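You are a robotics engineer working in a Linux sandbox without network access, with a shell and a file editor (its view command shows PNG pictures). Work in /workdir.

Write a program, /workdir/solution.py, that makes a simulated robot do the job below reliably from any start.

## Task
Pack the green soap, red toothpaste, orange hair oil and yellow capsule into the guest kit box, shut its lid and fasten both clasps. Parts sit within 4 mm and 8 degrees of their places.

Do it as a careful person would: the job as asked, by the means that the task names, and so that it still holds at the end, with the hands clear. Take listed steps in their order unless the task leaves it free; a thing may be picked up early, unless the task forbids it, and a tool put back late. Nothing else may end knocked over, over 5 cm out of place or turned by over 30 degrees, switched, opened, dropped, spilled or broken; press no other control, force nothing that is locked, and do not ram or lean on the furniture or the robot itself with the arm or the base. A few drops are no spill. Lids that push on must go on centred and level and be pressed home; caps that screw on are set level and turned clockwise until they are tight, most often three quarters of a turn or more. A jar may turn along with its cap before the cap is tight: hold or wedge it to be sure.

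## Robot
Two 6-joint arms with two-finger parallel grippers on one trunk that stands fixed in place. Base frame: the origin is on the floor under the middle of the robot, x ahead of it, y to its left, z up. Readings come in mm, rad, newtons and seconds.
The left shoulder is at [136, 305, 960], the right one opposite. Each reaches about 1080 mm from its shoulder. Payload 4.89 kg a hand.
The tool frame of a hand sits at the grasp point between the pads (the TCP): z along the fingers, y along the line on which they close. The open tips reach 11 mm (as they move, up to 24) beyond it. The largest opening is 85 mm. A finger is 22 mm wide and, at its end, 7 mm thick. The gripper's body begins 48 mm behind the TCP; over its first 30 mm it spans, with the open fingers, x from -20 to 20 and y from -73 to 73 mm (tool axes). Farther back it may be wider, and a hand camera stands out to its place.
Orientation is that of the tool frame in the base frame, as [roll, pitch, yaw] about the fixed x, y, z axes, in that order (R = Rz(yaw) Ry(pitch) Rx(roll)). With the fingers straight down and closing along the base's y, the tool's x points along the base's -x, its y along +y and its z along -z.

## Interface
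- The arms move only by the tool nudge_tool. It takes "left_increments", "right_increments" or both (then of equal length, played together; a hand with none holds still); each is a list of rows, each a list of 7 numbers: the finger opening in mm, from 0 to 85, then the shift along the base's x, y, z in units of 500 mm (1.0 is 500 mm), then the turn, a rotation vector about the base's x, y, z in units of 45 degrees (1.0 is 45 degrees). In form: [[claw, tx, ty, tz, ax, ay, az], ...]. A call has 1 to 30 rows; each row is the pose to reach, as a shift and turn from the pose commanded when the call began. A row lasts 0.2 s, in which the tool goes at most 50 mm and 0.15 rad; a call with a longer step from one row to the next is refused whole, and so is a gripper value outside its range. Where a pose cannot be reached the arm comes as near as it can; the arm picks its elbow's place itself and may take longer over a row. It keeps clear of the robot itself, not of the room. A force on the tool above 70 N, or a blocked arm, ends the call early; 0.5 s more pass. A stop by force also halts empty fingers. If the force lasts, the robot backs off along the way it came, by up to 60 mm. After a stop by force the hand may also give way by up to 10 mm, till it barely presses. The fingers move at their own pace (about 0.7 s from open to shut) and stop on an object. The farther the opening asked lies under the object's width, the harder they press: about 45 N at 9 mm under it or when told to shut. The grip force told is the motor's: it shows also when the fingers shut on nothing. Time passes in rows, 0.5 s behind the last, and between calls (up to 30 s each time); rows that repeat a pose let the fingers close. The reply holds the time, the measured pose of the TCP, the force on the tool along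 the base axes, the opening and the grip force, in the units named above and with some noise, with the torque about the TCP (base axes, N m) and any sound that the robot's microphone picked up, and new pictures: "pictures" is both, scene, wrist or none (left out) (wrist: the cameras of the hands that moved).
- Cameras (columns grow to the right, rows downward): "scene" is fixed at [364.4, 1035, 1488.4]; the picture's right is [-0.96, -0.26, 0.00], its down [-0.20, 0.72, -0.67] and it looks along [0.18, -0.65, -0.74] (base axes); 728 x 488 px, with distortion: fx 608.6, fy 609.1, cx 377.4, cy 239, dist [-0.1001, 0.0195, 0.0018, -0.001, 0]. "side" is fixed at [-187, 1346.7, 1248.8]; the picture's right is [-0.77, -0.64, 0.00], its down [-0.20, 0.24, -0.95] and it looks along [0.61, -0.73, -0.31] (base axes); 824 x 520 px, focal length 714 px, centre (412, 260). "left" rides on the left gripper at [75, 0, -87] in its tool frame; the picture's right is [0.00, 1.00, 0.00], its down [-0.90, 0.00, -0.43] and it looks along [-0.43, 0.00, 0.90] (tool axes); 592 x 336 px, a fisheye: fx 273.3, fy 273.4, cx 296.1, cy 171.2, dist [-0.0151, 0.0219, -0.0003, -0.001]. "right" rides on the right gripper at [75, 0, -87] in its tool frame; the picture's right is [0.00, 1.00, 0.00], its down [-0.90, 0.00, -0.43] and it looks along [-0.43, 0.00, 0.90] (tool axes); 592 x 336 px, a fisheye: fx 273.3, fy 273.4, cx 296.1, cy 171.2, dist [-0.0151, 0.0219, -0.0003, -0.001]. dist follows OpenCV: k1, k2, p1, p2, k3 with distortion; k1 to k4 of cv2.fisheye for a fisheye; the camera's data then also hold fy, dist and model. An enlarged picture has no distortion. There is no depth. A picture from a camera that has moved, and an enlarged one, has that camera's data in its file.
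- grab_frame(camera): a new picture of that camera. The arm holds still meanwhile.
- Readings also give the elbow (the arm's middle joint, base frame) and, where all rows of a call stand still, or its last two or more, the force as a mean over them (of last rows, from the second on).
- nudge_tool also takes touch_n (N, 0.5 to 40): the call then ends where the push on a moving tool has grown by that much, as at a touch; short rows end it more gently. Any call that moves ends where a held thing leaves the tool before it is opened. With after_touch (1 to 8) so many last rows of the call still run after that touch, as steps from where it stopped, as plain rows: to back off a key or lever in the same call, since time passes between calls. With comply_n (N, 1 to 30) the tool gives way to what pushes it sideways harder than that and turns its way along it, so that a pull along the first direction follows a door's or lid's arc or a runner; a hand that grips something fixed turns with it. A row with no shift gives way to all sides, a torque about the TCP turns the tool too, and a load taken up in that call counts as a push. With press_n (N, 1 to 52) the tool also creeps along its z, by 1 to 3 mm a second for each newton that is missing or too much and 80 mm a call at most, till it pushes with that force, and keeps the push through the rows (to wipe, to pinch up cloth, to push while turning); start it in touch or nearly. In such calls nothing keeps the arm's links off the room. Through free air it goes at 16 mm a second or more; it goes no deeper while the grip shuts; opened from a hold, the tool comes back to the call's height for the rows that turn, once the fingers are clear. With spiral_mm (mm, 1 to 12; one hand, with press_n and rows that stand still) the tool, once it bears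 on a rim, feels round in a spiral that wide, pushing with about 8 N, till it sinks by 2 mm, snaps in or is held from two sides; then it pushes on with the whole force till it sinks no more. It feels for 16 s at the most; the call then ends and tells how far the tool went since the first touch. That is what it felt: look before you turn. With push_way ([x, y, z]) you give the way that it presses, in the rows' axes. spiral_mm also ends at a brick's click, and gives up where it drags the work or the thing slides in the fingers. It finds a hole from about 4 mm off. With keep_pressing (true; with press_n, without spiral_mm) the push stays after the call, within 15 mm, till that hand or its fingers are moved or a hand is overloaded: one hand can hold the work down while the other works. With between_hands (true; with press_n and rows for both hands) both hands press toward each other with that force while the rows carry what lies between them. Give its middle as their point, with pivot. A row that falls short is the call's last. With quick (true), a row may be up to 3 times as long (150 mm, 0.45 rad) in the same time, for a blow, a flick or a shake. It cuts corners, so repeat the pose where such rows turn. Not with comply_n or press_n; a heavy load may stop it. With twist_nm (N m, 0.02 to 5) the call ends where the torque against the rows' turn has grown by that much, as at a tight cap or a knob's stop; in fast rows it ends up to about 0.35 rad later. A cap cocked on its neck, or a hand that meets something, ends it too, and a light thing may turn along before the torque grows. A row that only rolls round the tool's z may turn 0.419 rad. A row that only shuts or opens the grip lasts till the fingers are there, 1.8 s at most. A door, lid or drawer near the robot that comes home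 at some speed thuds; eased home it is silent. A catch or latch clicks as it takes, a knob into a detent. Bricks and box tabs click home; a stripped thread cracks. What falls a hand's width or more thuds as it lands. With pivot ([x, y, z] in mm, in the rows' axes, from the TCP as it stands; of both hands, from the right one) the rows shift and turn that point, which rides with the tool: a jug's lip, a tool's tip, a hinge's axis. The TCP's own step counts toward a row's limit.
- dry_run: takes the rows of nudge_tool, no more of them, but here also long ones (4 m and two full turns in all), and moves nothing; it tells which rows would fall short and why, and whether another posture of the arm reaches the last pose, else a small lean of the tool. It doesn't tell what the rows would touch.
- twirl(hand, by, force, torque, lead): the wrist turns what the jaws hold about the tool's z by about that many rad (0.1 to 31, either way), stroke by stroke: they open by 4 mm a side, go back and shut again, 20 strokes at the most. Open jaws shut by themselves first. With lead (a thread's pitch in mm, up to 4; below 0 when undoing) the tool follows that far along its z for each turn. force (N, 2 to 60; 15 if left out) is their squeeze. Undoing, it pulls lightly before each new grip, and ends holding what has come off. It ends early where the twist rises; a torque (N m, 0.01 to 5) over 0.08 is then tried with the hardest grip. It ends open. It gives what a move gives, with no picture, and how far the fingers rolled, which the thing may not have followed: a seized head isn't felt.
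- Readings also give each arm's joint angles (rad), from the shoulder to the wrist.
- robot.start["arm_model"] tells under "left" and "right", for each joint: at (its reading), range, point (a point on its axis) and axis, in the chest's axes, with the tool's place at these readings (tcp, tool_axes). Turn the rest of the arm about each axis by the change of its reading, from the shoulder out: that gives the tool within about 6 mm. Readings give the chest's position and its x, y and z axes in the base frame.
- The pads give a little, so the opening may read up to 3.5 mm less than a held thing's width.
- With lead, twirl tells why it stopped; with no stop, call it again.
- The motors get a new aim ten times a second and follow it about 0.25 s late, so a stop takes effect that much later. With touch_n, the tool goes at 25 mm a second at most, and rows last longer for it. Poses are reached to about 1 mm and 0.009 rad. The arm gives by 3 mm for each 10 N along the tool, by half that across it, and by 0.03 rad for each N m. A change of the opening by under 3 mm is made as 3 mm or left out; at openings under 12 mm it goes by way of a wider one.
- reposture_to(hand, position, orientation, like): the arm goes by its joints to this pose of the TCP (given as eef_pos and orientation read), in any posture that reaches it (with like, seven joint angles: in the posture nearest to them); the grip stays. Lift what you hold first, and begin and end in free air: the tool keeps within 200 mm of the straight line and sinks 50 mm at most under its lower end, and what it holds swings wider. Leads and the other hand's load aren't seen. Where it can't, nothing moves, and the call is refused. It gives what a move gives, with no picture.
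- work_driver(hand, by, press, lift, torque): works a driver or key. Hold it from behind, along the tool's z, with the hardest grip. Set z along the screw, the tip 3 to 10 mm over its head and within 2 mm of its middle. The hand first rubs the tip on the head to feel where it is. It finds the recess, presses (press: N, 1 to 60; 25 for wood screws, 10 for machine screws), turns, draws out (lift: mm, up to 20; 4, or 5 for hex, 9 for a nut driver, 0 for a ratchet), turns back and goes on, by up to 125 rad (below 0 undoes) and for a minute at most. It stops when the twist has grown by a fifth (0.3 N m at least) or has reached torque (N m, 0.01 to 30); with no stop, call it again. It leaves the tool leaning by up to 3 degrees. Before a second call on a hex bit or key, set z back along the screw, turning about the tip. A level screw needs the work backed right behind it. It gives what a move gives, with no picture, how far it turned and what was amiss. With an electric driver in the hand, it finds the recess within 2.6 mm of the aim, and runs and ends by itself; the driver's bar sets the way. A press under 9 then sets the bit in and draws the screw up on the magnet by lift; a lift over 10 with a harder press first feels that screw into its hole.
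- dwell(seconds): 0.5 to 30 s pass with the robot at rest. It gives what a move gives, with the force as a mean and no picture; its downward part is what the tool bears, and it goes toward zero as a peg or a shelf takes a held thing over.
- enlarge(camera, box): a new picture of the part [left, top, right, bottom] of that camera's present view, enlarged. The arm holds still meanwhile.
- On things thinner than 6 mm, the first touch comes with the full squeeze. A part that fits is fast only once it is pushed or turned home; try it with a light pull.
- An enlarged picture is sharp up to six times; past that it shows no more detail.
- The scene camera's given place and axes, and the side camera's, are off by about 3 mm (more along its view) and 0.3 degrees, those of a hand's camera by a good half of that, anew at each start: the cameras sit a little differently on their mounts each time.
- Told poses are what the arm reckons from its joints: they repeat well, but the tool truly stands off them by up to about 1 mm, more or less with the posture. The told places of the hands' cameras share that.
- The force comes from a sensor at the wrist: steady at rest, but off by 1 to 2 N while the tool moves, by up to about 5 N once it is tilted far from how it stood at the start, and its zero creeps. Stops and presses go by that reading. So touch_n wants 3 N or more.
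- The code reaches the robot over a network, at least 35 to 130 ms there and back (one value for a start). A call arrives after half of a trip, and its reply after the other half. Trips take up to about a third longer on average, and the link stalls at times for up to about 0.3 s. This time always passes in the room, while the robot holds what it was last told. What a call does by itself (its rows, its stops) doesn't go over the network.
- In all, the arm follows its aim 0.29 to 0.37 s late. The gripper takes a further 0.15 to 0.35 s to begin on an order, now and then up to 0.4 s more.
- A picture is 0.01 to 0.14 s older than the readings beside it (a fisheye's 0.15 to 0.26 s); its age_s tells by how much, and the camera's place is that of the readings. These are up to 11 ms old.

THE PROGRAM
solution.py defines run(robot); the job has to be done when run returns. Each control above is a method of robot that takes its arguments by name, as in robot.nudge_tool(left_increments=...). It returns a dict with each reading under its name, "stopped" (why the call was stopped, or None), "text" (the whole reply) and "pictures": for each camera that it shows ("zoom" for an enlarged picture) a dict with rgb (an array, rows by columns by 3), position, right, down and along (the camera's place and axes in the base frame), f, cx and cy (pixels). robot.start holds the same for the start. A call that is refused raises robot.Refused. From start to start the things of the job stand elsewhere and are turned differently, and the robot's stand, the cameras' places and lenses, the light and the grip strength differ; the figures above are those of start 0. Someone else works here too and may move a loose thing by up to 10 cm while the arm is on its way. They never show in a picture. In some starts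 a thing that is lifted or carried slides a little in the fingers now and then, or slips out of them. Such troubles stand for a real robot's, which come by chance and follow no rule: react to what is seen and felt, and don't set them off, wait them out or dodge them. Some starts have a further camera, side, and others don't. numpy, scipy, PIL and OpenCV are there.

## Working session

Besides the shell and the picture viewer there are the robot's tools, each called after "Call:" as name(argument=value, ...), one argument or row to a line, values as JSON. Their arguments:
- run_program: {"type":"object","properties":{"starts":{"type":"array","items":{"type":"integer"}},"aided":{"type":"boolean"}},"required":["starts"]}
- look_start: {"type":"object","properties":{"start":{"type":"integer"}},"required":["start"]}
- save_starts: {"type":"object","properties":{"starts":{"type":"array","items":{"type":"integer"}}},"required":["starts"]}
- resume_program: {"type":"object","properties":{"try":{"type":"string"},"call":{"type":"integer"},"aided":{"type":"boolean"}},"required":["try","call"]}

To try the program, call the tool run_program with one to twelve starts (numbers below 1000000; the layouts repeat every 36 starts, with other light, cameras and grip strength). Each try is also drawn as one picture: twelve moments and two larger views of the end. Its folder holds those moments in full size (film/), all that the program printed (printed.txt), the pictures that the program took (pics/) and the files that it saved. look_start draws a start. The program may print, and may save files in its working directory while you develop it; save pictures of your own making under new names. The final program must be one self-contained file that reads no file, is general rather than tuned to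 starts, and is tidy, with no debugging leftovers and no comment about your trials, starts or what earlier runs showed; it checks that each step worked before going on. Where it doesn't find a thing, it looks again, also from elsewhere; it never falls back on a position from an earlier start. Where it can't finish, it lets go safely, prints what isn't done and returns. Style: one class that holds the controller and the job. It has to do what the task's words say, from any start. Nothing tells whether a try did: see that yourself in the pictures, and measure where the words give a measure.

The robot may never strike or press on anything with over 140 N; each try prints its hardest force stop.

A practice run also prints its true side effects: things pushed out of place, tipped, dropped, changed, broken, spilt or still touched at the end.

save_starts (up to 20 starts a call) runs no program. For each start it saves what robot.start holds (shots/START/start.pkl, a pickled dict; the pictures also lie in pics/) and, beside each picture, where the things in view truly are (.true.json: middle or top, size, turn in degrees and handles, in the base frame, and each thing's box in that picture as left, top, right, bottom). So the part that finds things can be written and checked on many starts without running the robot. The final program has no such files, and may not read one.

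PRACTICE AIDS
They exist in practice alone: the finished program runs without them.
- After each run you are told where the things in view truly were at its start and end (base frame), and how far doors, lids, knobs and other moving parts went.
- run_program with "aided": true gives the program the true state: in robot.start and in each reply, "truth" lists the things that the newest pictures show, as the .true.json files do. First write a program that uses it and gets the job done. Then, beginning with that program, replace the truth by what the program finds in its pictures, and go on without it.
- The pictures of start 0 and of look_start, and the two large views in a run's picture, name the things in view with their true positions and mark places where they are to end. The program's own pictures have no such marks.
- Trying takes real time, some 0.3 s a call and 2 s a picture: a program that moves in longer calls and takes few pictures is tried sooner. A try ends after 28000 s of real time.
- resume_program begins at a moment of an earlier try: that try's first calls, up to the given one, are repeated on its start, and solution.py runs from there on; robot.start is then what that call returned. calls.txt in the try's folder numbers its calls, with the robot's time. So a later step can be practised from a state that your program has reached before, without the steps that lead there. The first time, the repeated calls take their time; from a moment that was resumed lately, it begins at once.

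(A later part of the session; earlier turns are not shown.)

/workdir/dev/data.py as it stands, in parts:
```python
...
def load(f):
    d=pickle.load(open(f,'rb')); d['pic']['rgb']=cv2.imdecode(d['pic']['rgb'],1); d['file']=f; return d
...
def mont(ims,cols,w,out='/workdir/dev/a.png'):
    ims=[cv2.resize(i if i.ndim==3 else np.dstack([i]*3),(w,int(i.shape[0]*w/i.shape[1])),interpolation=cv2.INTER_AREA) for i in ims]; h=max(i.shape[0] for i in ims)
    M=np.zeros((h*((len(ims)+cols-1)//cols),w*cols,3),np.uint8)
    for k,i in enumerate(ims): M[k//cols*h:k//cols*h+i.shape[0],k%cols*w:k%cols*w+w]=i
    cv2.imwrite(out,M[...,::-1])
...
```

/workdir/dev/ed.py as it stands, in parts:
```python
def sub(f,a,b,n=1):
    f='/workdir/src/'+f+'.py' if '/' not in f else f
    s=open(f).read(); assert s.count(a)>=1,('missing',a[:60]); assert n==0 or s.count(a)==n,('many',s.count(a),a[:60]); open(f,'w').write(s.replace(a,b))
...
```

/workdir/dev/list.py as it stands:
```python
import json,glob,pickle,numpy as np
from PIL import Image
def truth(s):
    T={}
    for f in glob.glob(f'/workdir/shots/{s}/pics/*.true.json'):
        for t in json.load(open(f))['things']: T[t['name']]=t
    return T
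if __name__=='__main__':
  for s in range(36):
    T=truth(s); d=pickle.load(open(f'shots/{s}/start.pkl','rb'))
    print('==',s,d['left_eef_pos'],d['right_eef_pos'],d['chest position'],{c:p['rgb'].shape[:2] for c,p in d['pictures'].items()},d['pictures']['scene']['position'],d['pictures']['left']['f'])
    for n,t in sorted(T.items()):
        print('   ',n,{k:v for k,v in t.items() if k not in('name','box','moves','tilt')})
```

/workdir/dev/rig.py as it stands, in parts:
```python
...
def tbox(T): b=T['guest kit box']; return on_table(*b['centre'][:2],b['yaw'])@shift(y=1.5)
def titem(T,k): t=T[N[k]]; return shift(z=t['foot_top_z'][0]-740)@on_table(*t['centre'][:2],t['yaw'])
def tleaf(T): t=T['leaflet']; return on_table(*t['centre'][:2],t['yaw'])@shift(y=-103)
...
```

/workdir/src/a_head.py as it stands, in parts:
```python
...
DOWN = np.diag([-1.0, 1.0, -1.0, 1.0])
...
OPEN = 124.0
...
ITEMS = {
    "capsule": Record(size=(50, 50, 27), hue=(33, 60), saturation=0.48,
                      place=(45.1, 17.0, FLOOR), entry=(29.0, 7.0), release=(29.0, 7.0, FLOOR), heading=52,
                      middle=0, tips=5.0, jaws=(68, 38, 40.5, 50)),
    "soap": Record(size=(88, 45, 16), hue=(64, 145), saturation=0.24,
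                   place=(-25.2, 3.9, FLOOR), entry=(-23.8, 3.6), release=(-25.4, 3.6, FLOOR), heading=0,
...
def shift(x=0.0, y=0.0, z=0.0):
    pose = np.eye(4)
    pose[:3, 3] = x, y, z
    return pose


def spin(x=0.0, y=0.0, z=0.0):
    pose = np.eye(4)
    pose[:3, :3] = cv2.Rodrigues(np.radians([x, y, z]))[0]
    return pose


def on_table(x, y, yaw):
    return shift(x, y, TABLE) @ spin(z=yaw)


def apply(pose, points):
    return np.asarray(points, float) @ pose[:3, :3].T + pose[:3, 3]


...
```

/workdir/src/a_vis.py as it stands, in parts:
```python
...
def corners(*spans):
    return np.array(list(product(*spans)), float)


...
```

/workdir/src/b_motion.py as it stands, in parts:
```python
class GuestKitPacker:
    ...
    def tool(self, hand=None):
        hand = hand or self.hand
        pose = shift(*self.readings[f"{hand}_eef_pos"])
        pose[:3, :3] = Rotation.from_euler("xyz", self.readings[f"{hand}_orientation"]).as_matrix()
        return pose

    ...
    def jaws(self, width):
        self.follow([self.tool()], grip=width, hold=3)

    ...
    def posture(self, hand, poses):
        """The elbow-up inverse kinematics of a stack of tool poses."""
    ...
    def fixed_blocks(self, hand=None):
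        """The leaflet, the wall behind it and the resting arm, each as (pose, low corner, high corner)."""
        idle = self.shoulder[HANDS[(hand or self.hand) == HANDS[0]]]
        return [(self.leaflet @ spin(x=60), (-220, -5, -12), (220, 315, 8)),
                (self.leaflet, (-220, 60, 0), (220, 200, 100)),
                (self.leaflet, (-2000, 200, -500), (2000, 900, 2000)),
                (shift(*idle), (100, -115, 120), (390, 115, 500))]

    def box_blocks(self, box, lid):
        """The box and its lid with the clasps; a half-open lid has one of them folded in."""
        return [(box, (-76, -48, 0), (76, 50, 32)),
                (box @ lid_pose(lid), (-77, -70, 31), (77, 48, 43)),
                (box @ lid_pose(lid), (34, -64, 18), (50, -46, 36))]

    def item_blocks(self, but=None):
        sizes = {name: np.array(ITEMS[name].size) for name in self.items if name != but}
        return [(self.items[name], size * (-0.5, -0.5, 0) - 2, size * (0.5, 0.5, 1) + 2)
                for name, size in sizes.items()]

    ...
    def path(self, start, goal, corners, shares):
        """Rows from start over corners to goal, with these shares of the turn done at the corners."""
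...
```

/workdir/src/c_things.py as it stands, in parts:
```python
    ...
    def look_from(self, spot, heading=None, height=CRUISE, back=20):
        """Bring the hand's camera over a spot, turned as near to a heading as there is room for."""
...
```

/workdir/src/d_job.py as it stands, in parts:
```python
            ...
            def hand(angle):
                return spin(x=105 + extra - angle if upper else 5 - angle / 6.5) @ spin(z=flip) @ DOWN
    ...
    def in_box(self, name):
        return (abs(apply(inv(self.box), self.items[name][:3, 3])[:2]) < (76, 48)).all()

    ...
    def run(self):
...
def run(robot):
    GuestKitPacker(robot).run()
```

```bash
cd /workdir; cat dev/tail_debug.py; cat dev/ed.py dev/lg.sh dev/odd.sh dev/rig.py dev/sh.py; ls runs | tail -30
```

```text
import pickle as _p, sys as _s, copy as _c, traceback as _tb
np.set_printoptions(precision=1, suppress=True, linewidth=200)
_f = {}
_N = dict(zip(ITEMS, ('yellow coffee capsule', 'green wrapped soap', 'red toothpaste carton', 'orange hair oil bottle')))
_T = {}
def log(*a):
    if 'l' not in _f: _f['l'] = open('log.txt', 'w', buffering=1)
    print(*a, file=_f['l'])
def _tbox(): b = _T['guest kit box']; return on_table(*b['centre'][:2], b['yaw']) @ shift(y=1.5)
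def _e(A, B, per=360): D = inv(B) @ A; return np.r_[D[:2, 3], wrap(yaw_of(D), per)]
def _titem(k): t = _T[_N[k]]; return shift(z=t['foot_top_z'][0] - 740) @ on_table(*t['centre'][:2], t['yaw'])
def _state(self):
    o = f'box {self.box[:2, 3]} {yaw_of(self.box):.0f} lid {self.lid}'
    if 'guest kit box' in _T: o += f" (E{_e(self.box, _tbox())} lid {_T.get('guest box lid', {}).get('now')})"
    for k in self.items:
        if self.in_box(k) and self.lid > 100 and (k == _f.get('last') or not self.in_place(k, 2)):
            e, t = self.error(k); o += f' {k[0]}{np.r_[e, t]}'
            if _N[k] in _T and 'guest kit box' in _T: o += f"(T{(inv(_tbox()) @ _titem(k))[:3, 3] - ITEMS[k].place} tilt {_T[_N[k]].get('tilt')})"
    return o
class _Robot:
    def __init__(s, r): s.r = r; _T.update({t['name']: t for t in r.start.get('truth') or []})
    def __getattr__(s, n): return getattr(s.r, n)
    def enlarge(s, **k):
        r = s.r.enlarge(**k); _T.update({t['name']: t for t in r.get('truth') or []}); return r
def _wrap(name):
    fn = getattr(GuestKitPacker, name)
    def w(self, *a, **k):
        if name == 'look':
            if 'm' not in _f: _f['m'] = open('meta.pkl', 'wb', buffering=0); _f['n'] = -1
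            _f['n'] += 1
            st = _c.deepcopy({n: v for n, v in vars(self).items() if n not in ('robot', 'cameras', 'readings')})
            st['readings'] = {n: v for n, v in self.readings.items() if n not in ('pictures', 'truth')}
        elif name not in _QUIET: log(name, *[x for x in a if isinstance(x, (str, float, int, list))], self.hand[0], 't', round(self.readings['time']))
        if name in ('pack', 'adjust'): _f['last'] = a[0]
        try: r = fn(self, *a, **k)
        except RuntimeError as e:
            if not hasattr(e, 'seen'): log('  !!', name, str(e)[:120], '#', _f.get('n')); e.seen = 1
            raise
        n = _f.get('n')
        if name == 'look': _p.dump(dict(tag=_s._getframe(1).f_code.co_name, camera=a[0], state=st, truth=dict(_T)), _f['m'])
        if name == 'choose_station' and norm((r - self.box)[:2, 3]): log('  station', self.packer, (r - self.box)[:2, 3])
        if name == 'inspect_box': log(f'  #{n}', _state(self))
        if name in ('see_item', 'see_box', 'locate_box') and not r: log(f'  #{n}', name, 'FALSE')
        if name == 'clasp_contrast' and _s._getframe(1).f_code.co_name == 'inspect_clasp': log(f'  #{n} clasps', (r[CLASPS.index(_s._getframe(1).f_locals['clasp'])] * 100).round(), [_T.get(c, {}).get('now') for c in ('right clasp', 'left clasp')])
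        if name == 'fit' and _s._getframe(1).f_code.co_name == 'see_load' and (norm(r.state) > 3.5 or r.share < .6): log(f'  #{n} load', r.state, round(r.share, 2), *([(inv(self.tool() @ self.held.pose) @ _titem(self.held.name))[:3, 3], _T[_N[self.held.name]].get('tilt')] if _T else []))
        if name in ('survey', 'calibrate') and self.leaflet is not None:
            log(f'  #{n}', name, 'leaflet', self.leaflet[:2, 3].round(), round(yaw_of(self.leaflet)), *([_e(self.leaflet, on_table(*_T['leaflet']['centre'][:2], _T['leaflet']['yaw']) @ shift(y=-103))] if 'leaflet' in _T else []))
        if name == 'follow':
            x = [l[:90] for l in self.readings['text'].split('\n') if l.startswith(('heard', 'stopped'))]
            e = between(self.tool(), a[0][-1])
            F = np.array(self.readings[self.hand + '_ft_force'])
            st = [f.name for f in _tb.extract_stack()[-6:]]
            usual = ('fasten' in st or 'drag' in st or 'put_aside' in st and norm(e[0]) < 2.5) and norm(F) < 20 and not any('thud' in l for l in x)
            if 'fasten' in st and any('click' in l for l in x): log('     click', self.grip[self.hand])
            if not usual and (x or norm(e[0]) > 1.5 or norm(F) > 6): log('    ', self.readings['time'], 'err', e[0], 'F', F, 'w', self.width(), *x)
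        return r
    w.__name__ = name
    setattr(GuestKitPacker, name, w)
_QUIET = 'follow look inspect_box see_item see_box locate_box clasp_contrast fit calibrate choose_station travel take'.split()
for _n in _QUIET + 'survey search_item relocate slide_box swing pack adjust fasten let_go put_aside review'.split(): _wrap(_n)
def run(robot):
    _f.clear(); _T.clear()
    try: GuestKitPacker(_Robot(robot)).run()
    except Exception: log(_tb.format_exc()); raise
def sub(f,a,b,n=1):
    f='/workdir/src/'+f+'.py' if '/' not in f else f
    s=open(f).read(); assert s.count(a)>=1,('missing',a[:60]); assert n==0 or s.count(a)==n,('many',s.count(a),a[:60]); open(f,'w').write(s.replace(a,b))
def fn(f,name,text):
    "replace a whole method"
    import re
    f='/workdir/src/'+f+'.py'; s=open(f).read(); a=s.index(f'    def {name}(')
    m=re.search(r'\n    (def |# [A-Z])|\n\ndef |\Z',s[a+10:]); b=a+10+m.start()
    open(f,'w').write(s[:a]+(text.strip('\n')+'\n' if text else '')+s[b+(0 if text else 1):])
#!/bin/bash
sed 's/the force on the tool changed by as much as was asked.*/touch/; s/(left hand)//; s/(right hand)//; s/; the commanded pose.*//; s/stopped in //; s/\.0\b//g; s/'"'"'//g' $1/log.txt
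#!/bin/bash
for r in /workdir/runs/$1*; do echo "== ${r##*/}"; /workdir/dev/lg.sh $r | grep -E -B${2:-0} 'FALSE|!!|load|search|err |adjust [sth]|Traceback|click 5|clasps \[ ?[0-9][0-9]' | grep -v '^--' | cut -c1-170 | head -${3:-14}; done
import sys,time; sys.path.insert(0,'/workdir/dev')
from data import *
exec(''.join(open(f'/workdir/src/{n}.py').read() for n in 'a_head a_vis b_motion c_see c_fit c_things d_job'.split()))
np.set_printoptions(precision=1,suppress=True,linewidth=200)
N=dict(zip(ITEMS,('yellow coffee capsule','green wrapped soap','red toothpaste carton','orange hair oil bottle')))
def new(start=None): return GuestKitPacker(Record(start=start or pickle.load(open('/workdir/shots/0/start.pkl','rb'))))
def mk(P,d): P.readings=d['readings']; return P.view_of(d['camera'],d['pic'])
def tbox(T): b=T['guest kit box']; return on_table(*b['centre'][:2],b['yaw'])@shift(y=1.5)
def titem(T,k): t=T[N[k]]; return shift(z=t['foot_top_z'][0]-740)@on_table(*t['centre'][:2],t['yaw'])
def tleaf(T): t=T['leaflet']; return on_table(*t['centre'][:2],t['yaw'])@shift(y=-103)
def err(A,B,per=360):
    if A is None: return None
    D=inv(B)@A; return np.r_[D[:2,3],wrap(yaw_of(D),per)]
PER={'capsule':1e-6,'soap':180,'toothpaste':180,'hair oil':360}
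import copy
_P0=new()
def restore(d,with_leaflet=False):
    P=copy.copy(_P0); P.gains=dict.fromkeys(('scene','side','left','right'),(40,1)); vars(P).update(copy.deepcopy(d['state'])); d['pic']=p=pic(d)
    P.robot=Record(enlarge=lambda **k:{'pictures':{'zoom':p}})
    return P,P.look(d['camera'],None,with_leaflet or P.leaflet is None)
def dots(im,v,pts,c=(255,0,255)):
    for p in project(v,apply(inv(v.pose),pts)): cv2.circle(im,tuple(int(x) for x in np.clip(p,-99,9999).round()),1,c,-1)
"sh.py cols width run#k,k,k ... : pictures with the state that the program held before looking"
from rig import *
ims=[]; raw='-r' in sys.argv
for a in sys.argv[3:]:
    if a=='-r': continue
    run,ks=a.split('#'); M=metas(run)
    for k in ks.split(','):
        d=M[int(k)]; P,v=restore(d); im=d['pic']['rgb'].copy()
        if not raw:
            if P.box is not None:
                for l in BODY_LINES: dots(im,v,apply(P.box,outline(*l,8)[:,0]))
            for n,p in P.items.items():
                if P.held and P.held.name==n: p=P.tool()@P.held.pose
                l,b,h=ITEMS[n].size; dots(im,v,apply(p,outline(l/2,b/2,24 if n=='capsule' else 1,h/2,8)[:,0]),(0,255,255))
            if P.leaflet is not None: dots(im,v,apply(P.leaflet@spin(x=60)@shift(y=157),outline(210,150.5,1,0,12)[:,0]),(255,0,0))
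        cv2.putText(im,f"{run[-9:]}#{k} {d['tag']}",(5,22),0,.7,(255,255,0),2); ims.append(im)
mont(ims,int(sys.argv[1]),int(sys.argv[2]))
011_start59
011_start63
011_start9
012_start38
012_start4
013_start6
014_start37
014_start42
014_start47
014_start48
015_start41
015_start43
015_start49
015_start51
015_start52
015_start53
015_start56
015_start74
016_start101
016_start72
016_start75
016_start85
017_start108
017_start109
017_start110
017_start111
017_start112
017_start113
017_start114
017_start115
```

```bash
cd /workdir && dev/lg.sh runs/017_start113 | cut -c1-200 | head -60; dev/lg.sh runs/017_start110 | cut -c1-200 | head -80
```

```text
survey l t 6
  #1 survey leaflet [ 777. -100.] -132 [ 8.3  1.7 -0.4]
  #7 calibrate leaflet [787. -94.] -132 [-2.9  4.7 -0.5]
relocate soap l t 24
put_aside l t 44
relocate toothpaste l t 52
put_aside l t 75
  #11 calibrate leaflet [787. -94.] -132 [-2.9  4.7 -0.5]
slide_box l t 83
swing 42 65 l t 83
  #13 box [671.5 129.1] 153 lid 65 (E[ 0.9 -0.  -0.1] lid 65.5)
swing -42 124 l t 102
  #15 box [669.5 129.1] 153 lid 123 (E[1.8 0.4 0.1] lid 124.9)
pack capsule l t 121
     143 err [ -0.3  -0.3 -99.1] F [ 0.4  0.  -0.4] w 38 heard: thud row 21 : the held thing left the tool
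  !! travel row 21 : the held thing left the tool
let_go l t 143
review l t 146
survey [soap, toothpaste, hair oil] l t 146
  #18 survey leaflet [787. -94.] -132 [-2.9  4.7 -0.5]
search_item capsule l t 154
survey [capsule] l t 156
  !! survey not found: capsule # 32
let_go l t 208
review l t 210
survey [soap, toothpaste, hair oil] l t 210
  #33 survey leaflet [787. -94.] -132 [-2.9  4.7 -0.5]
search_item capsule l t 216
survey [capsule] l t 219
  !! survey not found: capsule # 47
let_go l t 270
review l t 273
survey [soap, toothpaste, hair oil] l t 273
  #48 survey leaflet [787. -94.] -132 [-2.9  4.7 -0.5]
search_item capsule l t 279
survey [capsule] l t 281
  !! survey not found: capsule # 62
let_go l t 332
review l t 334
survey [soap, toothpaste, hair oil] l t 334
  #63 survey leaflet [787. -94.] -132 [-2.9  4.7 -0.5]
search_item capsule l t 340
survey [capsule] l t 342
  !! survey not found: capsule # 77
let_go l t 394
review l t 396
survey [soap, toothpaste, hair oil] l t 396
  #78 survey leaflet [787. -94.] -132 [-2.9  4.7 -0.5]
search_item capsule l t 402
survey [capsule] l t 404
  !! survey not found: capsule # 92
let_go l t 455
review l t 458
survey [soap, toothpaste, hair oil] l t 458
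  #93 survey leaflet [787. -94.] -132 [-2.9  4.7 -0.5]
search_item capsule l t 464
survey [capsule] l t 466
  !! survey not found: capsule # 107
let_go l t 517
review l t 519
survey l t 5
  #1 survey leaflet [873.  -1.] -134 [-2.6  6.8  1. ]
  #7 calibrate leaflet [867.   4.] -134 [-1.9 -0.7  0.6]
  #7 calibrate leaflet [867.   4.] -134 [-1.9 -0.7  0.6]
slide_box l t 24
swing 42 65 l t 24
  #9 box [680.  122.4] 25 lid 65 (E[-1.2  0.6  0. ] lid 65.4)
swing -42 124 l t 50
  #11 box [679.7 120.7] 25 lid 124 (E[-0.4  0.6 -0.1] lid 125.1)
pack capsule l t 69
  #15 box [679.8 120.7] 25 lid 124 (E[-0.4  0.6 -0.1] lid 125.1) c[-16.2  -8.7   0.    0. ](T[-16.3  -8.8   0.5] tilt 0)
adjust capsule l t 104
  #17 box [679.9 120.7] 25 lid 123.5 (E[-0.3  0.5 -0.1] lid 125.1) c[0.  0.3 0.  0. ](T[0.  0.2 0.5] tilt 0)
pack soap l t 118
  #21 box [678.9 122.2] 24 lid 124 (E[-0.2  0.9  0.5] lid 125.3) s[-0.2 -1.   0.  -0.4](T[-0.1 -0.7  0.5] tilt 0)
pack toothpaste l t 153
  !! take the toothpaste is not where it was seen # 25
let_go l t 177
review l t 180
survey [toothpaste, hair oil] l t 180
  #26 survey leaflet [867.   4.] -134 [-1.9 -0.7  0.6]
  #27 box [679.3 122.1] 24 lid 124.5 (E[0.2 0.7 0.4] lid 125.3)
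pack toothpaste l t 191
  #31 box [678.9 121.6] 24 lid 124.5 (E[-0.3  0.4  0.5] lid 125.3) t[-0.5  0.1  0.   0.1](T[0.4 0.5 0.5] tilt 0)
pack hair oil l t 222
search_item toothpaste l t 250
  #35 box [678.9 122.2] 24 lid 124 (E[-0.1  0.9  0.5] lid 125.3) t[ 3.2  1.5 -3.5 -0.5](T[0.4 0.5 0.5] tilt 0) h[ 0.4 -0.4  0.  -0.5](T[ 1.  -0.   0.5] tilt 0)
adjust toothpaste l t 252
  #36 box [677.1 119.9] 24 lid 124 (E[-1.   1.   0.4] lid 125.4) t[-1.1  0.7  0.   0.3](T[-1.5  1.3  0.5] tilt 0)
swing -42 65 l t 268
  #38 box [676.7 119.2] 25 lid 66.5 (E[-0.7  0.2 -0. ] lid 67)
swing 42 0 l t 289
  #40 box [676.1 119.9] 25 lid 0 (E[-1.   1.  -0.5] lid -0)
fasten 42 l t 308
     click 63
fasten -42 l t 329
     click 63
  #43 box [678.3 118.6] 25 lid 0 (E[-0.8  0.7 -0.3] lid -0)
  #44 clasps [-3. -4. -2.] [-0, -0]
  #45 clasps [-6. -6. -5.] [-0, -0]
```

View /workdir/start0/pics/000_scene.png

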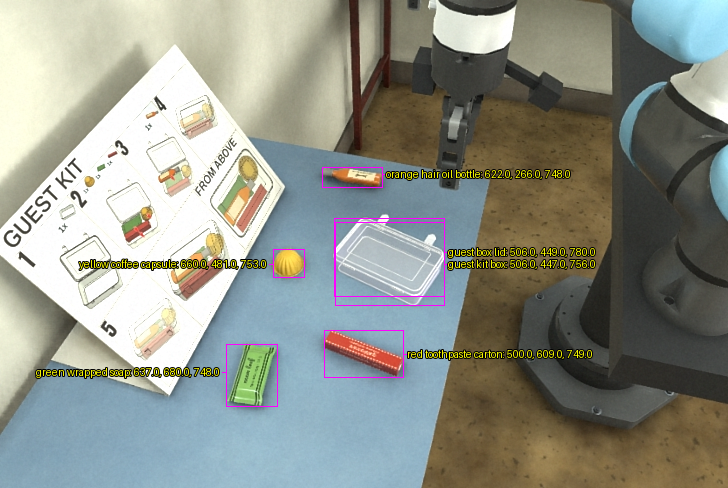

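```bash
cd /workdir && cat dev/fake.py; cat dev/data.py; nproc
```

```text
# kinematic fake robot: checks the planner on all layouts
import sys,pickle,time,numpy as np
sys.path[:0]=['/workdir','/workdir/dev']
import solution as S
from list import truth
from scipy.spatial.transform import Rotation as R
S.log=lambda *a:None
class Rob:
    class Refused(Exception): pass
    def __init__(s,k):
        s.start=pickle.load(open(f'/workdir/shots/{k}/start.pkl','rb')); s.start['truth']=list(truth(k).values()); s.r={k:v for k,v in s.start.items() if k!='pictures'}; s.t=0; s.n=0
    def nudge_tool(s,**k):
        h='left' if 'left_increments' in k else 'right'; rows=np.array(k[h+'_increments']); row=rows[-1]
        d=np.diff(np.vstack([np.zeros(7),rows]),axis=0); assert np.linalg.norm(d[:,1:4],axis=1).max()*500<=50
        s.r[h+'_eef_pos']=np.array(s.r[h+'_eef_pos'])+row[1:4]*500
        s.r[h+'_orientation']=(R.from_rotvec(row[4:]*np.pi/4)*R.from_euler('xyz',s.r[h+'_orientation'])).as_euler('xyz')
        s.r[h+'_width']={7:12.9,11:12.9,38:40.9,40:44.8,18:20.7,24:27.2}.get(row[0],row[0]); s.r['text']='click'
        s.r['stopped']='touch' if k.get('touch_n') and np.linalg.norm(d[-1,1:4])*500<1.1 else None
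        s.t+=.2*len(rows)+.5; s.n+=1
        return s.r
class P(S.GuestKitPacker):
    def shot(s,camera,points=None,tag=''):
        s.count+=1
        if tag=='scene':
            T=s.T
            for k,n in zip(S.ITEMS,('yellow coffee capsule','green wrapped soap','red toothpaste carton','orange hair oil bottle')): s.items[k]=S.on_table(*T[n]['centre'][:2],T[n]['yaw'])
            s.box=S.on_table(*T['guest kit box']['centre'][:2],T['guest kit box']['yaw'])@S.shift(y=1.5)
        if s.in_box('toothpaste'): s.items['toothpaste'][2,3]=743.5
    def inspect_clasps(s): pass
    def relocate(s,n,st):
        a=s.items[n][:2,3]; super().relocate(n,st); s.ev.append(f'rel {n}/{s.hand[0]} {np.linalg.norm(s.items[n][:2,3]-a):.0f}')
    def slide_box(s,st):
        d=(st-s.box)[:2,3]
        if np.linalg.norm(d)>4: s.ev.append(f'slide {d.round()}')
        super().slide_box(st)
    def route(s,g,grip):
        t=time.time(); r=super().route(g,grip)
        if s.held and r[:,2,3].max()>850: s.ev.append('HIGH '+s.held.name)
        if time.time()-t>.6: s.ev.append(f'slow route {time.time()-t:.1f}')
        return r
for k in map(int,sys.argv[1:]) if sys.argv[1:] else range(36):
    r=Rob(k); p=P(r); p.ev=[]; t=time.time()
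    import io,contextlib
    o=io.StringIO()
    with contextlib.redirect_stdout(o): p.run()
    print(k,p.packer,p.ev,f'{r.t:.0f}s {r.n} calls {p.count} pics cpu {time.time()-t:.1f}',o.getvalue().replace('The guest kit is packed and fastened.','').strip()[:200])
import pickle,glob,cv2,numpy as np
def load(f):
    d=pickle.load(open(f,'rb')); d['pic']['rgb']=cv2.imdecode(d['pic']['rgb'],1); d['file']=f; return d
def views(tag=None,runs='01[45]*'):
    for f in sorted(glob.glob(f'/workdir/runs/{runs}/v*.pkl')):
        if 'start74' in f and int(f[-7:-4])>8: continue
        d=pickle.load(open(f,'rb'))
        if tag is None or d['tag'].startswith(tag): yield load(f)
def mont(ims,cols,w,out='/workdir/dev/a.png'):
    ims=[cv2.resize(i if i.ndim==3 else np.dstack([i]*3),(w,int(i.shape[0]*w/i.shape[1])),interpolation=cv2.INTER_AREA) for i in ims]; h=max(i.shape[0] for i in ims)
    M=np.zeros((h*((len(ims)+cols-1)//cols),w*cols,3),np.uint8)
    for k,i in enumerate(ims): M[k//cols*h:k//cols*h+i.shape[0],k%cols*w:k%cols*w+w]=i
    cv2.imwrite(out,M[...,::-1])
import json
def metas(run):
    "stored state + picture of each look of a debug run"
    run=run if run.startswith('/') else '/workdir/runs/'+run
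    pics=sorted(glob.glob(run+'/pics/*_zoom.png'),key=lambda f:int(f.split('/')[-1].split('_')[0])); out=[]
    try: f=open(run+'/meta.pkl','rb')
    except FileNotFoundError: return out
    for k,p in enumerate(pics):
        try: d=pickle.load(f)
        except EOFError: break
        d['png']=p; d['file']=f"{run.split('/')[-1]}#{k}"; out.append(d)
    return out
def pic(d):
    p=json.load(open(d['png'][:-3]+'json')); p['rgb']=cv2.imread(d['png'])[...,::-1].copy(); return p
def allmetas(tag,runs='*'):
    for r in sorted(glob.glob('/workdir/runs/'+runs)):
        for d in metas(r):
            if d['tag']==tag: yield d
2
```

```bash
cd /workdir && sed -n 1,50p src/c_stub.py; cat dev/list.py; python - <<'E'
import sys; sys.path.insert(0,'dev')
from list import truth
for k,v in truth(5).items(): print(k,v)
E
```

```text
    # Seeing (stub on truth)
    def camera_pose(self, picture):
        pose = shift(*picture["position"])
        pose[:3, :3] = np.transpose([picture["right"], picture["down"], picture["along"]])
        return pose

    def cell(self, spot):
        return int(np.clip(spot[1] / 10 + 120, 0, 239)), int(np.clip(spot[0] / 10, 0, 139))

    def inland(self):
        return 10 * ndimage.distance_transform_edt(self.table_map)

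    def shot(self, camera, points=None, tag=''):
        lens = self.cameras[camera]
        size = np.array(lens["rgb"].shape[1::-1])
        low, high = np.zeros(2), size
        if points is not None:
            pose = self.tool(camera) @ self.mount[camera] if camera in HANDS else self.camera_pose(lens)
            local = apply(inv(pose), points)
            angle = np.arctan2(norm(local[:, :2], axis=1), local[:, 2])
            radius = np.minimum(angle, 0.9) if camera in HANDS else np.tan(np.minimum(angle, 1.2))
            pixels = unit(local[:, :2]) * radius[:, None] * lens["f"] + (lens["cx"], lens["cy"])
            low = np.clip(pixels.min(0), 0, size - 60)
            high = np.clip(pixels.max(0), low + 60, size)
        r = self.robot.enlarge(camera=camera, box=[int(v) for v in (*low, *high)])
        self.T.update({t['name']: t for t in r.get('truth') or []})
        import pickle
        self.count += 1
        p = dict(r['pictures']['zoom']); p['rgb'] = cv2.imencode('.png', p['rgb'])[1]
        pickle.dump(dict(tag=tag, camera=camera, pic=p, truth=dict(self.T), seen=[t['name'] for t in r.get('truth') or []], held=self.held and (self.held.name, self.held.pose), box=(low, high),
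                         readings={k: v for k, v in self.readings.items() if k not in ('pictures', 'truth')}), open(f'v{self.count:03d}.pkl', 'wb'))
        T = self.T
        for k, n in zip(ITEMS, ('yellow coffee capsule', 'green wrapped soap', 'red toothpaste carton', 'orange hair oil bottle')):
            if n in T: self.items[k] = shift(z=max(0, T[n]['foot_top_z'][0] - TABLE)) @ on_table(*T[n]['centre'][:2], T[n]['yaw'] * (k != 'capsule'))
        if 'guest kit box' in T: self.box = on_table(*T['guest kit box']['centre'][:2], T['guest kit box']['yaw']) @ shift(y=1.5)
        if 'guest box lid' in T: self.lid = T['guest box lid']['now']
        log('  pic', self.count, tag, 'box', self.box[:2, 3].round(), round(yaw_of(self.box)), T['guest kit box'].get('tilt'), 'lid', self.lid, [T.get(c, {}).get('now') for c in ('right clasp', 'left clasp')],
            {k: (self.error(k)[0].round(1).tolist(), round(self.error(k)[1])) if self.in_box(k) else self.items[k][:2, 3].tolist() for k in self.items})

    def survey(self):
        self.T = {t['name']: t for t in self.robot.start['truth']}; self.count = 0
        self.shot('scene', tag='scene')
        if 'side' in self.cameras: self.shot('side', tag='side')
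        self.shot('left', tag='park'); self.shot('right', tag='park')
        t = self.T.get('leaflet') or dict(centre=[810, 470], yaw=-90)
        self.leaflet = on_table(*t['centre'][:2], t['yaw']) @ shift(y=-96.5)
        y, x = np.mgrid[:240, :140]
        l = apply(inv(self.leaflet), np.stack([x * 10 + 5, y * 10 - 1195, x * 0], -1))
        self.table_map = (l[..., 1] > -380) & (l[..., 1] < 200) & (l[..., 0] < 300) & (l[..., 0] > -800)

import json,glob,pickle,numpy as np
from PIL import Image
def truth(s):
    T={}
    for f in glob.glob(f'/workdir/shots/{s}/pics/*.true.json'):
        for t in json.load(open(f))['things']: T[t['name']]=t
    return T
if __name__=='__main__':
  for s in range(36):
    T=truth(s); d=pickle.load(open(f'shots/{s}/start.pkl','rb'))
    print('==',s,d['left_eef_pos'],d['right_eef_pos'],d['chest position'],{c:p['rgb'].shape[:2] for c,p in d['pictures'].items()},d['pictures']['scene']['position'],d['pictures']['left']['f'])
    for n,t in sorted(T.items()):
        print('   ',n,{k:v for k,v in t.items() if k not in('name','box','moves','tilt')})
guest kit box {'name': 'guest kit box', 'centre': [673.0, 130.0, 756.0], 'size': [147.0, 94.0, 32.0], 'yaw': 153.0, 'tilt': 0, 'foot_top_z': [740.0, 771.0], 'box': [133, 72, 216, 187]}
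red toothpaste carton {'name': 'red toothpaste carton', 'centre': [946.0, 142.0, 749.0], 'size': [110.0, 21.0, 19.0], 'yaw': -47.0, 'tilt': 0, 'foot_top_z': [740.0, 759.0], 'box': [192, 246, 232, 286]}
green wrapped soap {'name': 'green wrapped soap', 'centre': [734.0, -13.0, 748.0], 'size': [88.0, 45.0, 16.0], 'yaw': -123.0, 'tilt': 0, 'foot_top_z': [740.0, 756.0], 'box': [92, 144, 134, 190]}
yellow coffee capsule {'name': 'yellow coffee capsule', 'centre': [561.0, -177.0, 753.0], 'size': [50.0, 50.0, 27.0], 'yaw': 113.0, 'tilt': 0, 'foot_top_z': [740.0, 767.0], 'box': [24, 69, 49, 102]}
orange hair oil bottle {'name': 'orange hair oil bottle', 'centre': [612.0, -70.0, 748.0], 'size': [105.0, 27.0, 17.0], 'yaw': 142.0, 'tilt': 0, 'foot_top_z': [740.0, 757.0], 'box': [62, 75, 89, 133]}
guest box lid {'name': 'guest box lid', 'centre': [672.0, 129.0, 780.0], 'handles': [[693.0, 171.0, 776.0]], 'moves': 'turns', 'axis': [0.89, -0.45, 0.0], 'pivot': [650.0, 87.0, 772.0], 'now': -0.0, 'shut_open': [0.0, 170.0], 'box': [131, 73, 213, 190]}
leaflet {'name': 'leaflet', 'centre': [858.0, -162.0, 873.0], 'size': [420.0, 193.0, 265.0], 'yaw': -132.0, 'tilt': 0, 'foot_top_z': [740.0, 1005.0], 'box': [-17, 115, 183, 392]}
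```

```bash
cd /workdir && cat > dev/fake.py <<'E'
# kinematic fake robot: checks the planner on all layouts (vision stubbed). usage: fake.py [-j seed] [layouts]
from rig import *
from list import truth
import io,contextlib
args=sys.argv[1:]; seed=None
if args[:1]==['-j']: seed=int(args[1]); args=args[2:]
class Rob:
    class Refused(Exception): pass
    def __init__(s,k):
        s.start=pickle.load(open(f'/workdir/shots/{k}/start.pkl','rb')); s.T=truth(k); s.r={k:v for k,v in s.start.items() if k!='pictures'}; s.t=0; s.n=0
    def nudge_tool(s,**k):
        h='left' if 'left_increments' in k else 'right'; rows=np.array(k[h+'_increments']); row=rows[-1]
        d=np.diff(np.vstack([np.zeros(7),rows]),axis=0); assert norm(d[:,1:4],axis=1).max()*500<=50 and norm(d[:,4:],axis=1).max()*np.pi/4<=.1501,norm(d[:,4:],axis=1).max()
        s.r[h+'_eef_pos']=np.array(s.r[h+'_eef_pos'])+row[1:4]*500
        s.r[h+'_orientation']=(Rotation.from_rotvec(row[4:]*np.pi/4)*Rotation.from_euler('xyz',s.r[h+'_orientation'])).as_euler('xyz')
        s.r[h+'_width']={7:12.9,11:12.9,**{i.jaws[1]:i.jaws[2] for i in ITEMS.values()}}.get(row[0],row[0]); s.r['text']='click'
        s.r['stopped']='touch' if k.get('touch_n') and norm(d[-1,1:4])*500<1.1 else None
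        s.t+=.2*len(rows)+.5; s.n+=1
        return s.r
class P(GuestKitPacker):
    def survey(s,wanted=None):
        if s.box is not None: return
        T=s.robot.T; rng=np.random.default_rng(seed); J=lambda:np.eye(4) if seed is None else shift(*rng.normal(0,2.5,2))@spin(z=rng.normal(0,.7))
        s.box=tbox(T)@J(); s.items={k:titem(T,k)@J() for k in ITEMS}; s.items['capsule'][:3,:3]=np.eye(3)
        s.leaflet=(tleaf(T) if 'leaflet' in T else on_table(810,470,-90)@shift(y=-103))@J()
        y,x=np.mgrid[:240,:140]; l=apply(inv(s.leaflet),np.stack([x*10+5,y*10-1195,x*0],-1))
        s.table_map=(l[...,1]>-380)&(l[...,1]<200)&(l[...,0]<300)&(l[...,0]>-800)
    def calibrate(s):
        if s.hand in s.mount_error: return
        az=s.posture(s.hand,np.array([s.box@DOWN])).azimuth[0]
        for t,h in ((0,230),(90,130),(-90,160)): s.look_from(s.box[:3,3],az+t,h)
        s.mount_error[s.hand]=np.eye(4)
    def see_item(s,n): return True
    def see_box(s): return True
    def check_load(s): pass
    def inspect_box(s):
        s.look_from(apply(s.box,(0,50*(20<s.lid<100),0)))
        if s.in_box('toothpaste'): s.items['toothpaste'][2,3]=743.5
    def inspect_clasp(s,c): s.look_from(apply(s.box,(c,-52,25)),height=150,back=62)
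    def relocate(s,n,st):
        a=s.items[n][:2,3]; super().relocate(n,st); s.ev.append(f'rel {n}/{s.hand[0]} {norm(s.items[n][:2,3]-a):.0f}'+' OPEN'*(s.lid>9))
    def slide_box(s,st):
        d=(st-s.box)[:2,3]
        if norm(d)>4: s.ev.append(f'slide {d.round()}')
        super().slide_box(st)
    def follow(s,poses,*a,**k):
        if s.held:
            L=np.array([s.tool(),*poses])@s.held.pose; h=L[:,2,3].max()-740; s.way+=norm(np.diff(L[:,:3,3],axis=0),axis=1).sum()
            if h>50: s.ev.append(f'HIGH {s.held.name} {h:.0f}')
            for n,p in s.items.items():
                if n!=s.held.name and not s.in_box(n) and (abs(apply(inv(p),L[:,:3,3])[:,:2])<np.array(ITEMS[n].size[:2])/2+12).all(1).any(): s.ev.append(f'{s.held.name} over {n}')
        return super().follow(poses,*a,**k)
for k in map(int,args) if args else range(36):
    r=Rob(k); p=P(r); p.ev=[]; p.way=0; t=time.time(); o=io.StringIO()
    with contextlib.redirect_stdout(o): p.run()
    print(k,p.packer[0],', '.join(p.ev),f'| {r.t:.0f}s way {p.way:.0f} cpu {time.time()-t:.0f}',o.getvalue().replace('The guest kit is packed and fastened.','').strip()[:200])
E
python dev/fake.py
```

```text
Traceback (most recent call last):
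  File "/workdir/dev/fake.py", line 55, in <module>
    with contextlib.redirect_stdout(o): p.run()
                                        ~~~~~^^
  File "<string>", line 1401, in run
  File "<string>", line 1389, in attempt
  File "<string>", line 1304, in prepare
  File "/workdir/dev/fake.py", line 31, in calibrate
    for t,h in ((0,230),(90,130),(-90,160)): s.look_from(s.box[:3,3],az+t,h)
                                             ~~~~~~~~~~~^^^^^^^^^^^^^^^^^^^^
  File "<string>", line 849, in look_from
  File "<string>", line 271, in travel
  File "<string>", line 239, in move
  File "/workdir/dev/fake.py", line 52, in follow
    return super().follow(poses,*a,**k)
           ~~~~~~~~~~~~~~^^^^^^^^^^^^^^
  File "<string>", line 231, in follow
  File "/workdir/dev/fake.py", line 13, in nudge_tool
    d=np.diff(np.vstack([np.zeros(7),rows]),axis=0); assert norm(d[:,1:4],axis=1).max()*500<=50 and norm(d[:,4:],axis=1).max()*np.pi/4<=.1501,norm(d[:,4:],axis=1).max()
                                                            ^^^^^^^^^^^^^^^^^^^^^^^^^^^^^^^^^^^^^^^^^^^^^^^^^^^^^^^^^^^^^^^^^^^^^^^^^^^^^^^^^
AssertionError: 7.84
```

```bash
cd /workdir && python - <<'E'
import sys; sys.path.insert(0,'dev')
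from ed import *
sub('dev/fake.py'," and norm(d[:,4:],axis=1).max()*np.pi/4<=.1501,norm(d[:,4:],axis=1).max()","; Q=Rotation.from_rotvec(np.vstack([np.zeros(3),rows[:,4:]])*np.pi/4); assert (Q[1:]*Q[:-1].inv()).magnitude().max()<=.15")
E
python dev/fake.py
```

```text
0 l rel toothpaste/l 50, HIGH soap 163, HIGH toothpaste 154 | 231s way 1817 cpu 2 
1 l rel hair oil/l 125, slide [-11.  10.], capsule over toothpaste, soap over toothpaste | 271s way 2240 cpu 3 
2 l  | 224s way 1142 cpu 1 
3 l  | 226s way 1638 cpu 1 
4 l  | 233s way 1368 cpu 1 
5 l rel soap/l 90, rel toothpaste/l 25, HIGH capsule 162, capsule over hair oil | 266s way 1951 cpu 2 
6 r rel capsule/r 200, rel soap/r 56, rel hair oil/r 50, slide [160.   0.], capsule over soap, slide [-160.    0.] | 308s way 2012 cpu 2 
7 r rel capsule/r 25, rel hair oil/r 25, HIGH capsule 162 | 275s way 1685 cpu 2 
8 l slide [-23.  19.], capsule over hair oil, slide [ 23. -19.] | 246s way 1229 cpu 2 
9 l  | 226s way 1189 cpu 1 
10 l rel soap/l 35, soap over toothpaste | 248s way 1778 cpu 2 
11 r slide [ 8. 44.], slide [ -8. -44.] | 255s way 1177 cpu 2 
12 l rel soap/l 50, rel toothpaste/l 106 | 252s way 1796 cpu 2 
13 l rel soap/l 50, HIGH soap 163 | 237s way 1429 cpu 2 
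14 l rel hair oil/l 125, HIGH soap 163 | 238s way 1874 cpu 2 
15 l rel soap/l 50, rel hair oil/l 75, slide [-34.  29.], soap over toothpaste, slide [ 34. -29.] | 283s way 1680 cpu 3 
16 l rel capsule/l 35 | 240s way 1452 cpu 1 
17 l rel soap/l 103, slide [-35.  61.], toothpaste over hair oil, slide [ 35. -61.] | 279s way 1592 cpu 2 
18 r  | 222s way 1249 cpu 1 
19 l rel capsule/l 25, HIGH capsule 162, soap over toothpaste | 244s way 1740 cpu 2 
20 l slide [-11.  10.], soap over toothpaste | 233s way 1192 cpu 2 
21 l rel capsule/l 25, rel toothpaste/l 90 | 271s way 1797 cpu 3 
22 l soap over hair oil, rel soap/l 215 | 247s way 2446 cpu 2 
23 l rel toothpaste/l 56 | 245s way 1678 cpu 2 
24 l rel soap/l 75, hair oil over capsule, rel hair oil/l 177, capsule over hair oil, soap over toothpaste | 252s way 1689 cpu 2 
25 l soap over hair oil, toothpaste over hair oil | 228s way 1745 cpu 1 
26 l  | 239s way 1151 cpu 1 
27 l rel capsule/l 90, HIGH capsule 162, soap over hair oil, HIGH toothpaste 154 | 250s way 2548 cpu 3 
28 l rel capsule/l 125, rel soap/l 0, soap over toothpaste | 256s way 1565 cpu 2 
29 l capsule over toothpaste, capsule over hair oil | 246s way 1571 cpu 1 
30 l rel soap/l 71, soap over toothpaste | 242s way 1841 cpu 2 
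31 r rel capsule/r 35, slide [15. 26.], slide [-15. -26.] | 270s way 1139 cpu 2 
32 l rel hair oil/l 25, slide [-23.  19.], slide [ 23. -19.] | 283s way 1288 cpu 2 
33 l  | 233s way 1355 cpu 1 
34 l  | 220s way 1294 cpu 1 
35 l rel capsule/l 56, HIGH soap 163 | 251s way 1678 cpu 2 
```

```bash
cd /workdir && cat > dev/f2.py <<'E'
import sys; L=list(map(int,sys.argv[1:])); sys.argv=sys.argv[:1]+['0']
src=open('/workdir/dev/fake.py').read().split("for k in map(int,args)")[0]
sys.path.insert(0,'/workdir/dev'); exec(src)
ims=[]
class Q(P):
    def follow(s,poses,*a,**k):
        if s.held:
            W=np.array([s.tool(),*poses]); Lp=W@s.held.pose
            if Lp[:,2,3].max()>790 or norm(np.diff(Lp[:,:3,3],axis=0),axis=1).sum()>LONG:
                im=np.full((440,440,3),255,np.uint8); c=s.box[:2,3]
                px=lambda p:np.round(220-(np.asarray(p)[...,1::-1]-c[::-1])*.5).astype(np.int32)
                y,x=np.nonzero(s.table_map)
                for p in px(np.c_[x*10+5,y*10-1195]): cv2.circle(im,tuple(map(int,p)),4,(220,230,255),-1)
                def rect(pose,lo,hi,col): cv2.polylines(im,[cv2.convexHull(px(apply(pose,corners(*zip(lo,hi)))))],True,col)
                for b in s.box_blocks(s.box,s.lid): rect(*b,(0,0,0))
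                for b in s.item_blocks(): rect(*b,(200,0,0))
                rect(*s.fixed_blocks()[0],(0,150,0))
                cv2.polylines(im,[px(Lp[:,:3,3])],False,(0,0,255))
                for w in W[[0,-1]]: cv2.line(im,tuple(map(int,px(w[:3,3]))),tuple(map(int,px(apply(w,(90,0,0))))),(255,0,255),2)
                cv2.circle(im,tuple(map(int,px(s.shoulder[s.hand]))),10,(0,0,0),-1)
                cv2.putText(im,f'{s.k} {s.held.name} {Lp[:,2,3].max()-740:.0f}',(5,20),0,.6,(0,0,0),2); ims.append(im)
        return super().follow(poses,*a,**k)
LONG=800
for k in L:
    r=Rob(k); p=Q(r); p.ev=[]; p.way=0; p.k=k
    with contextlib.redirect_stdout(io.StringIO()): p.run()
mont(ims,5,330)
E
python dev/f2.py 0 5 7 13 14 19 27 35
```

```text
(no output)
```

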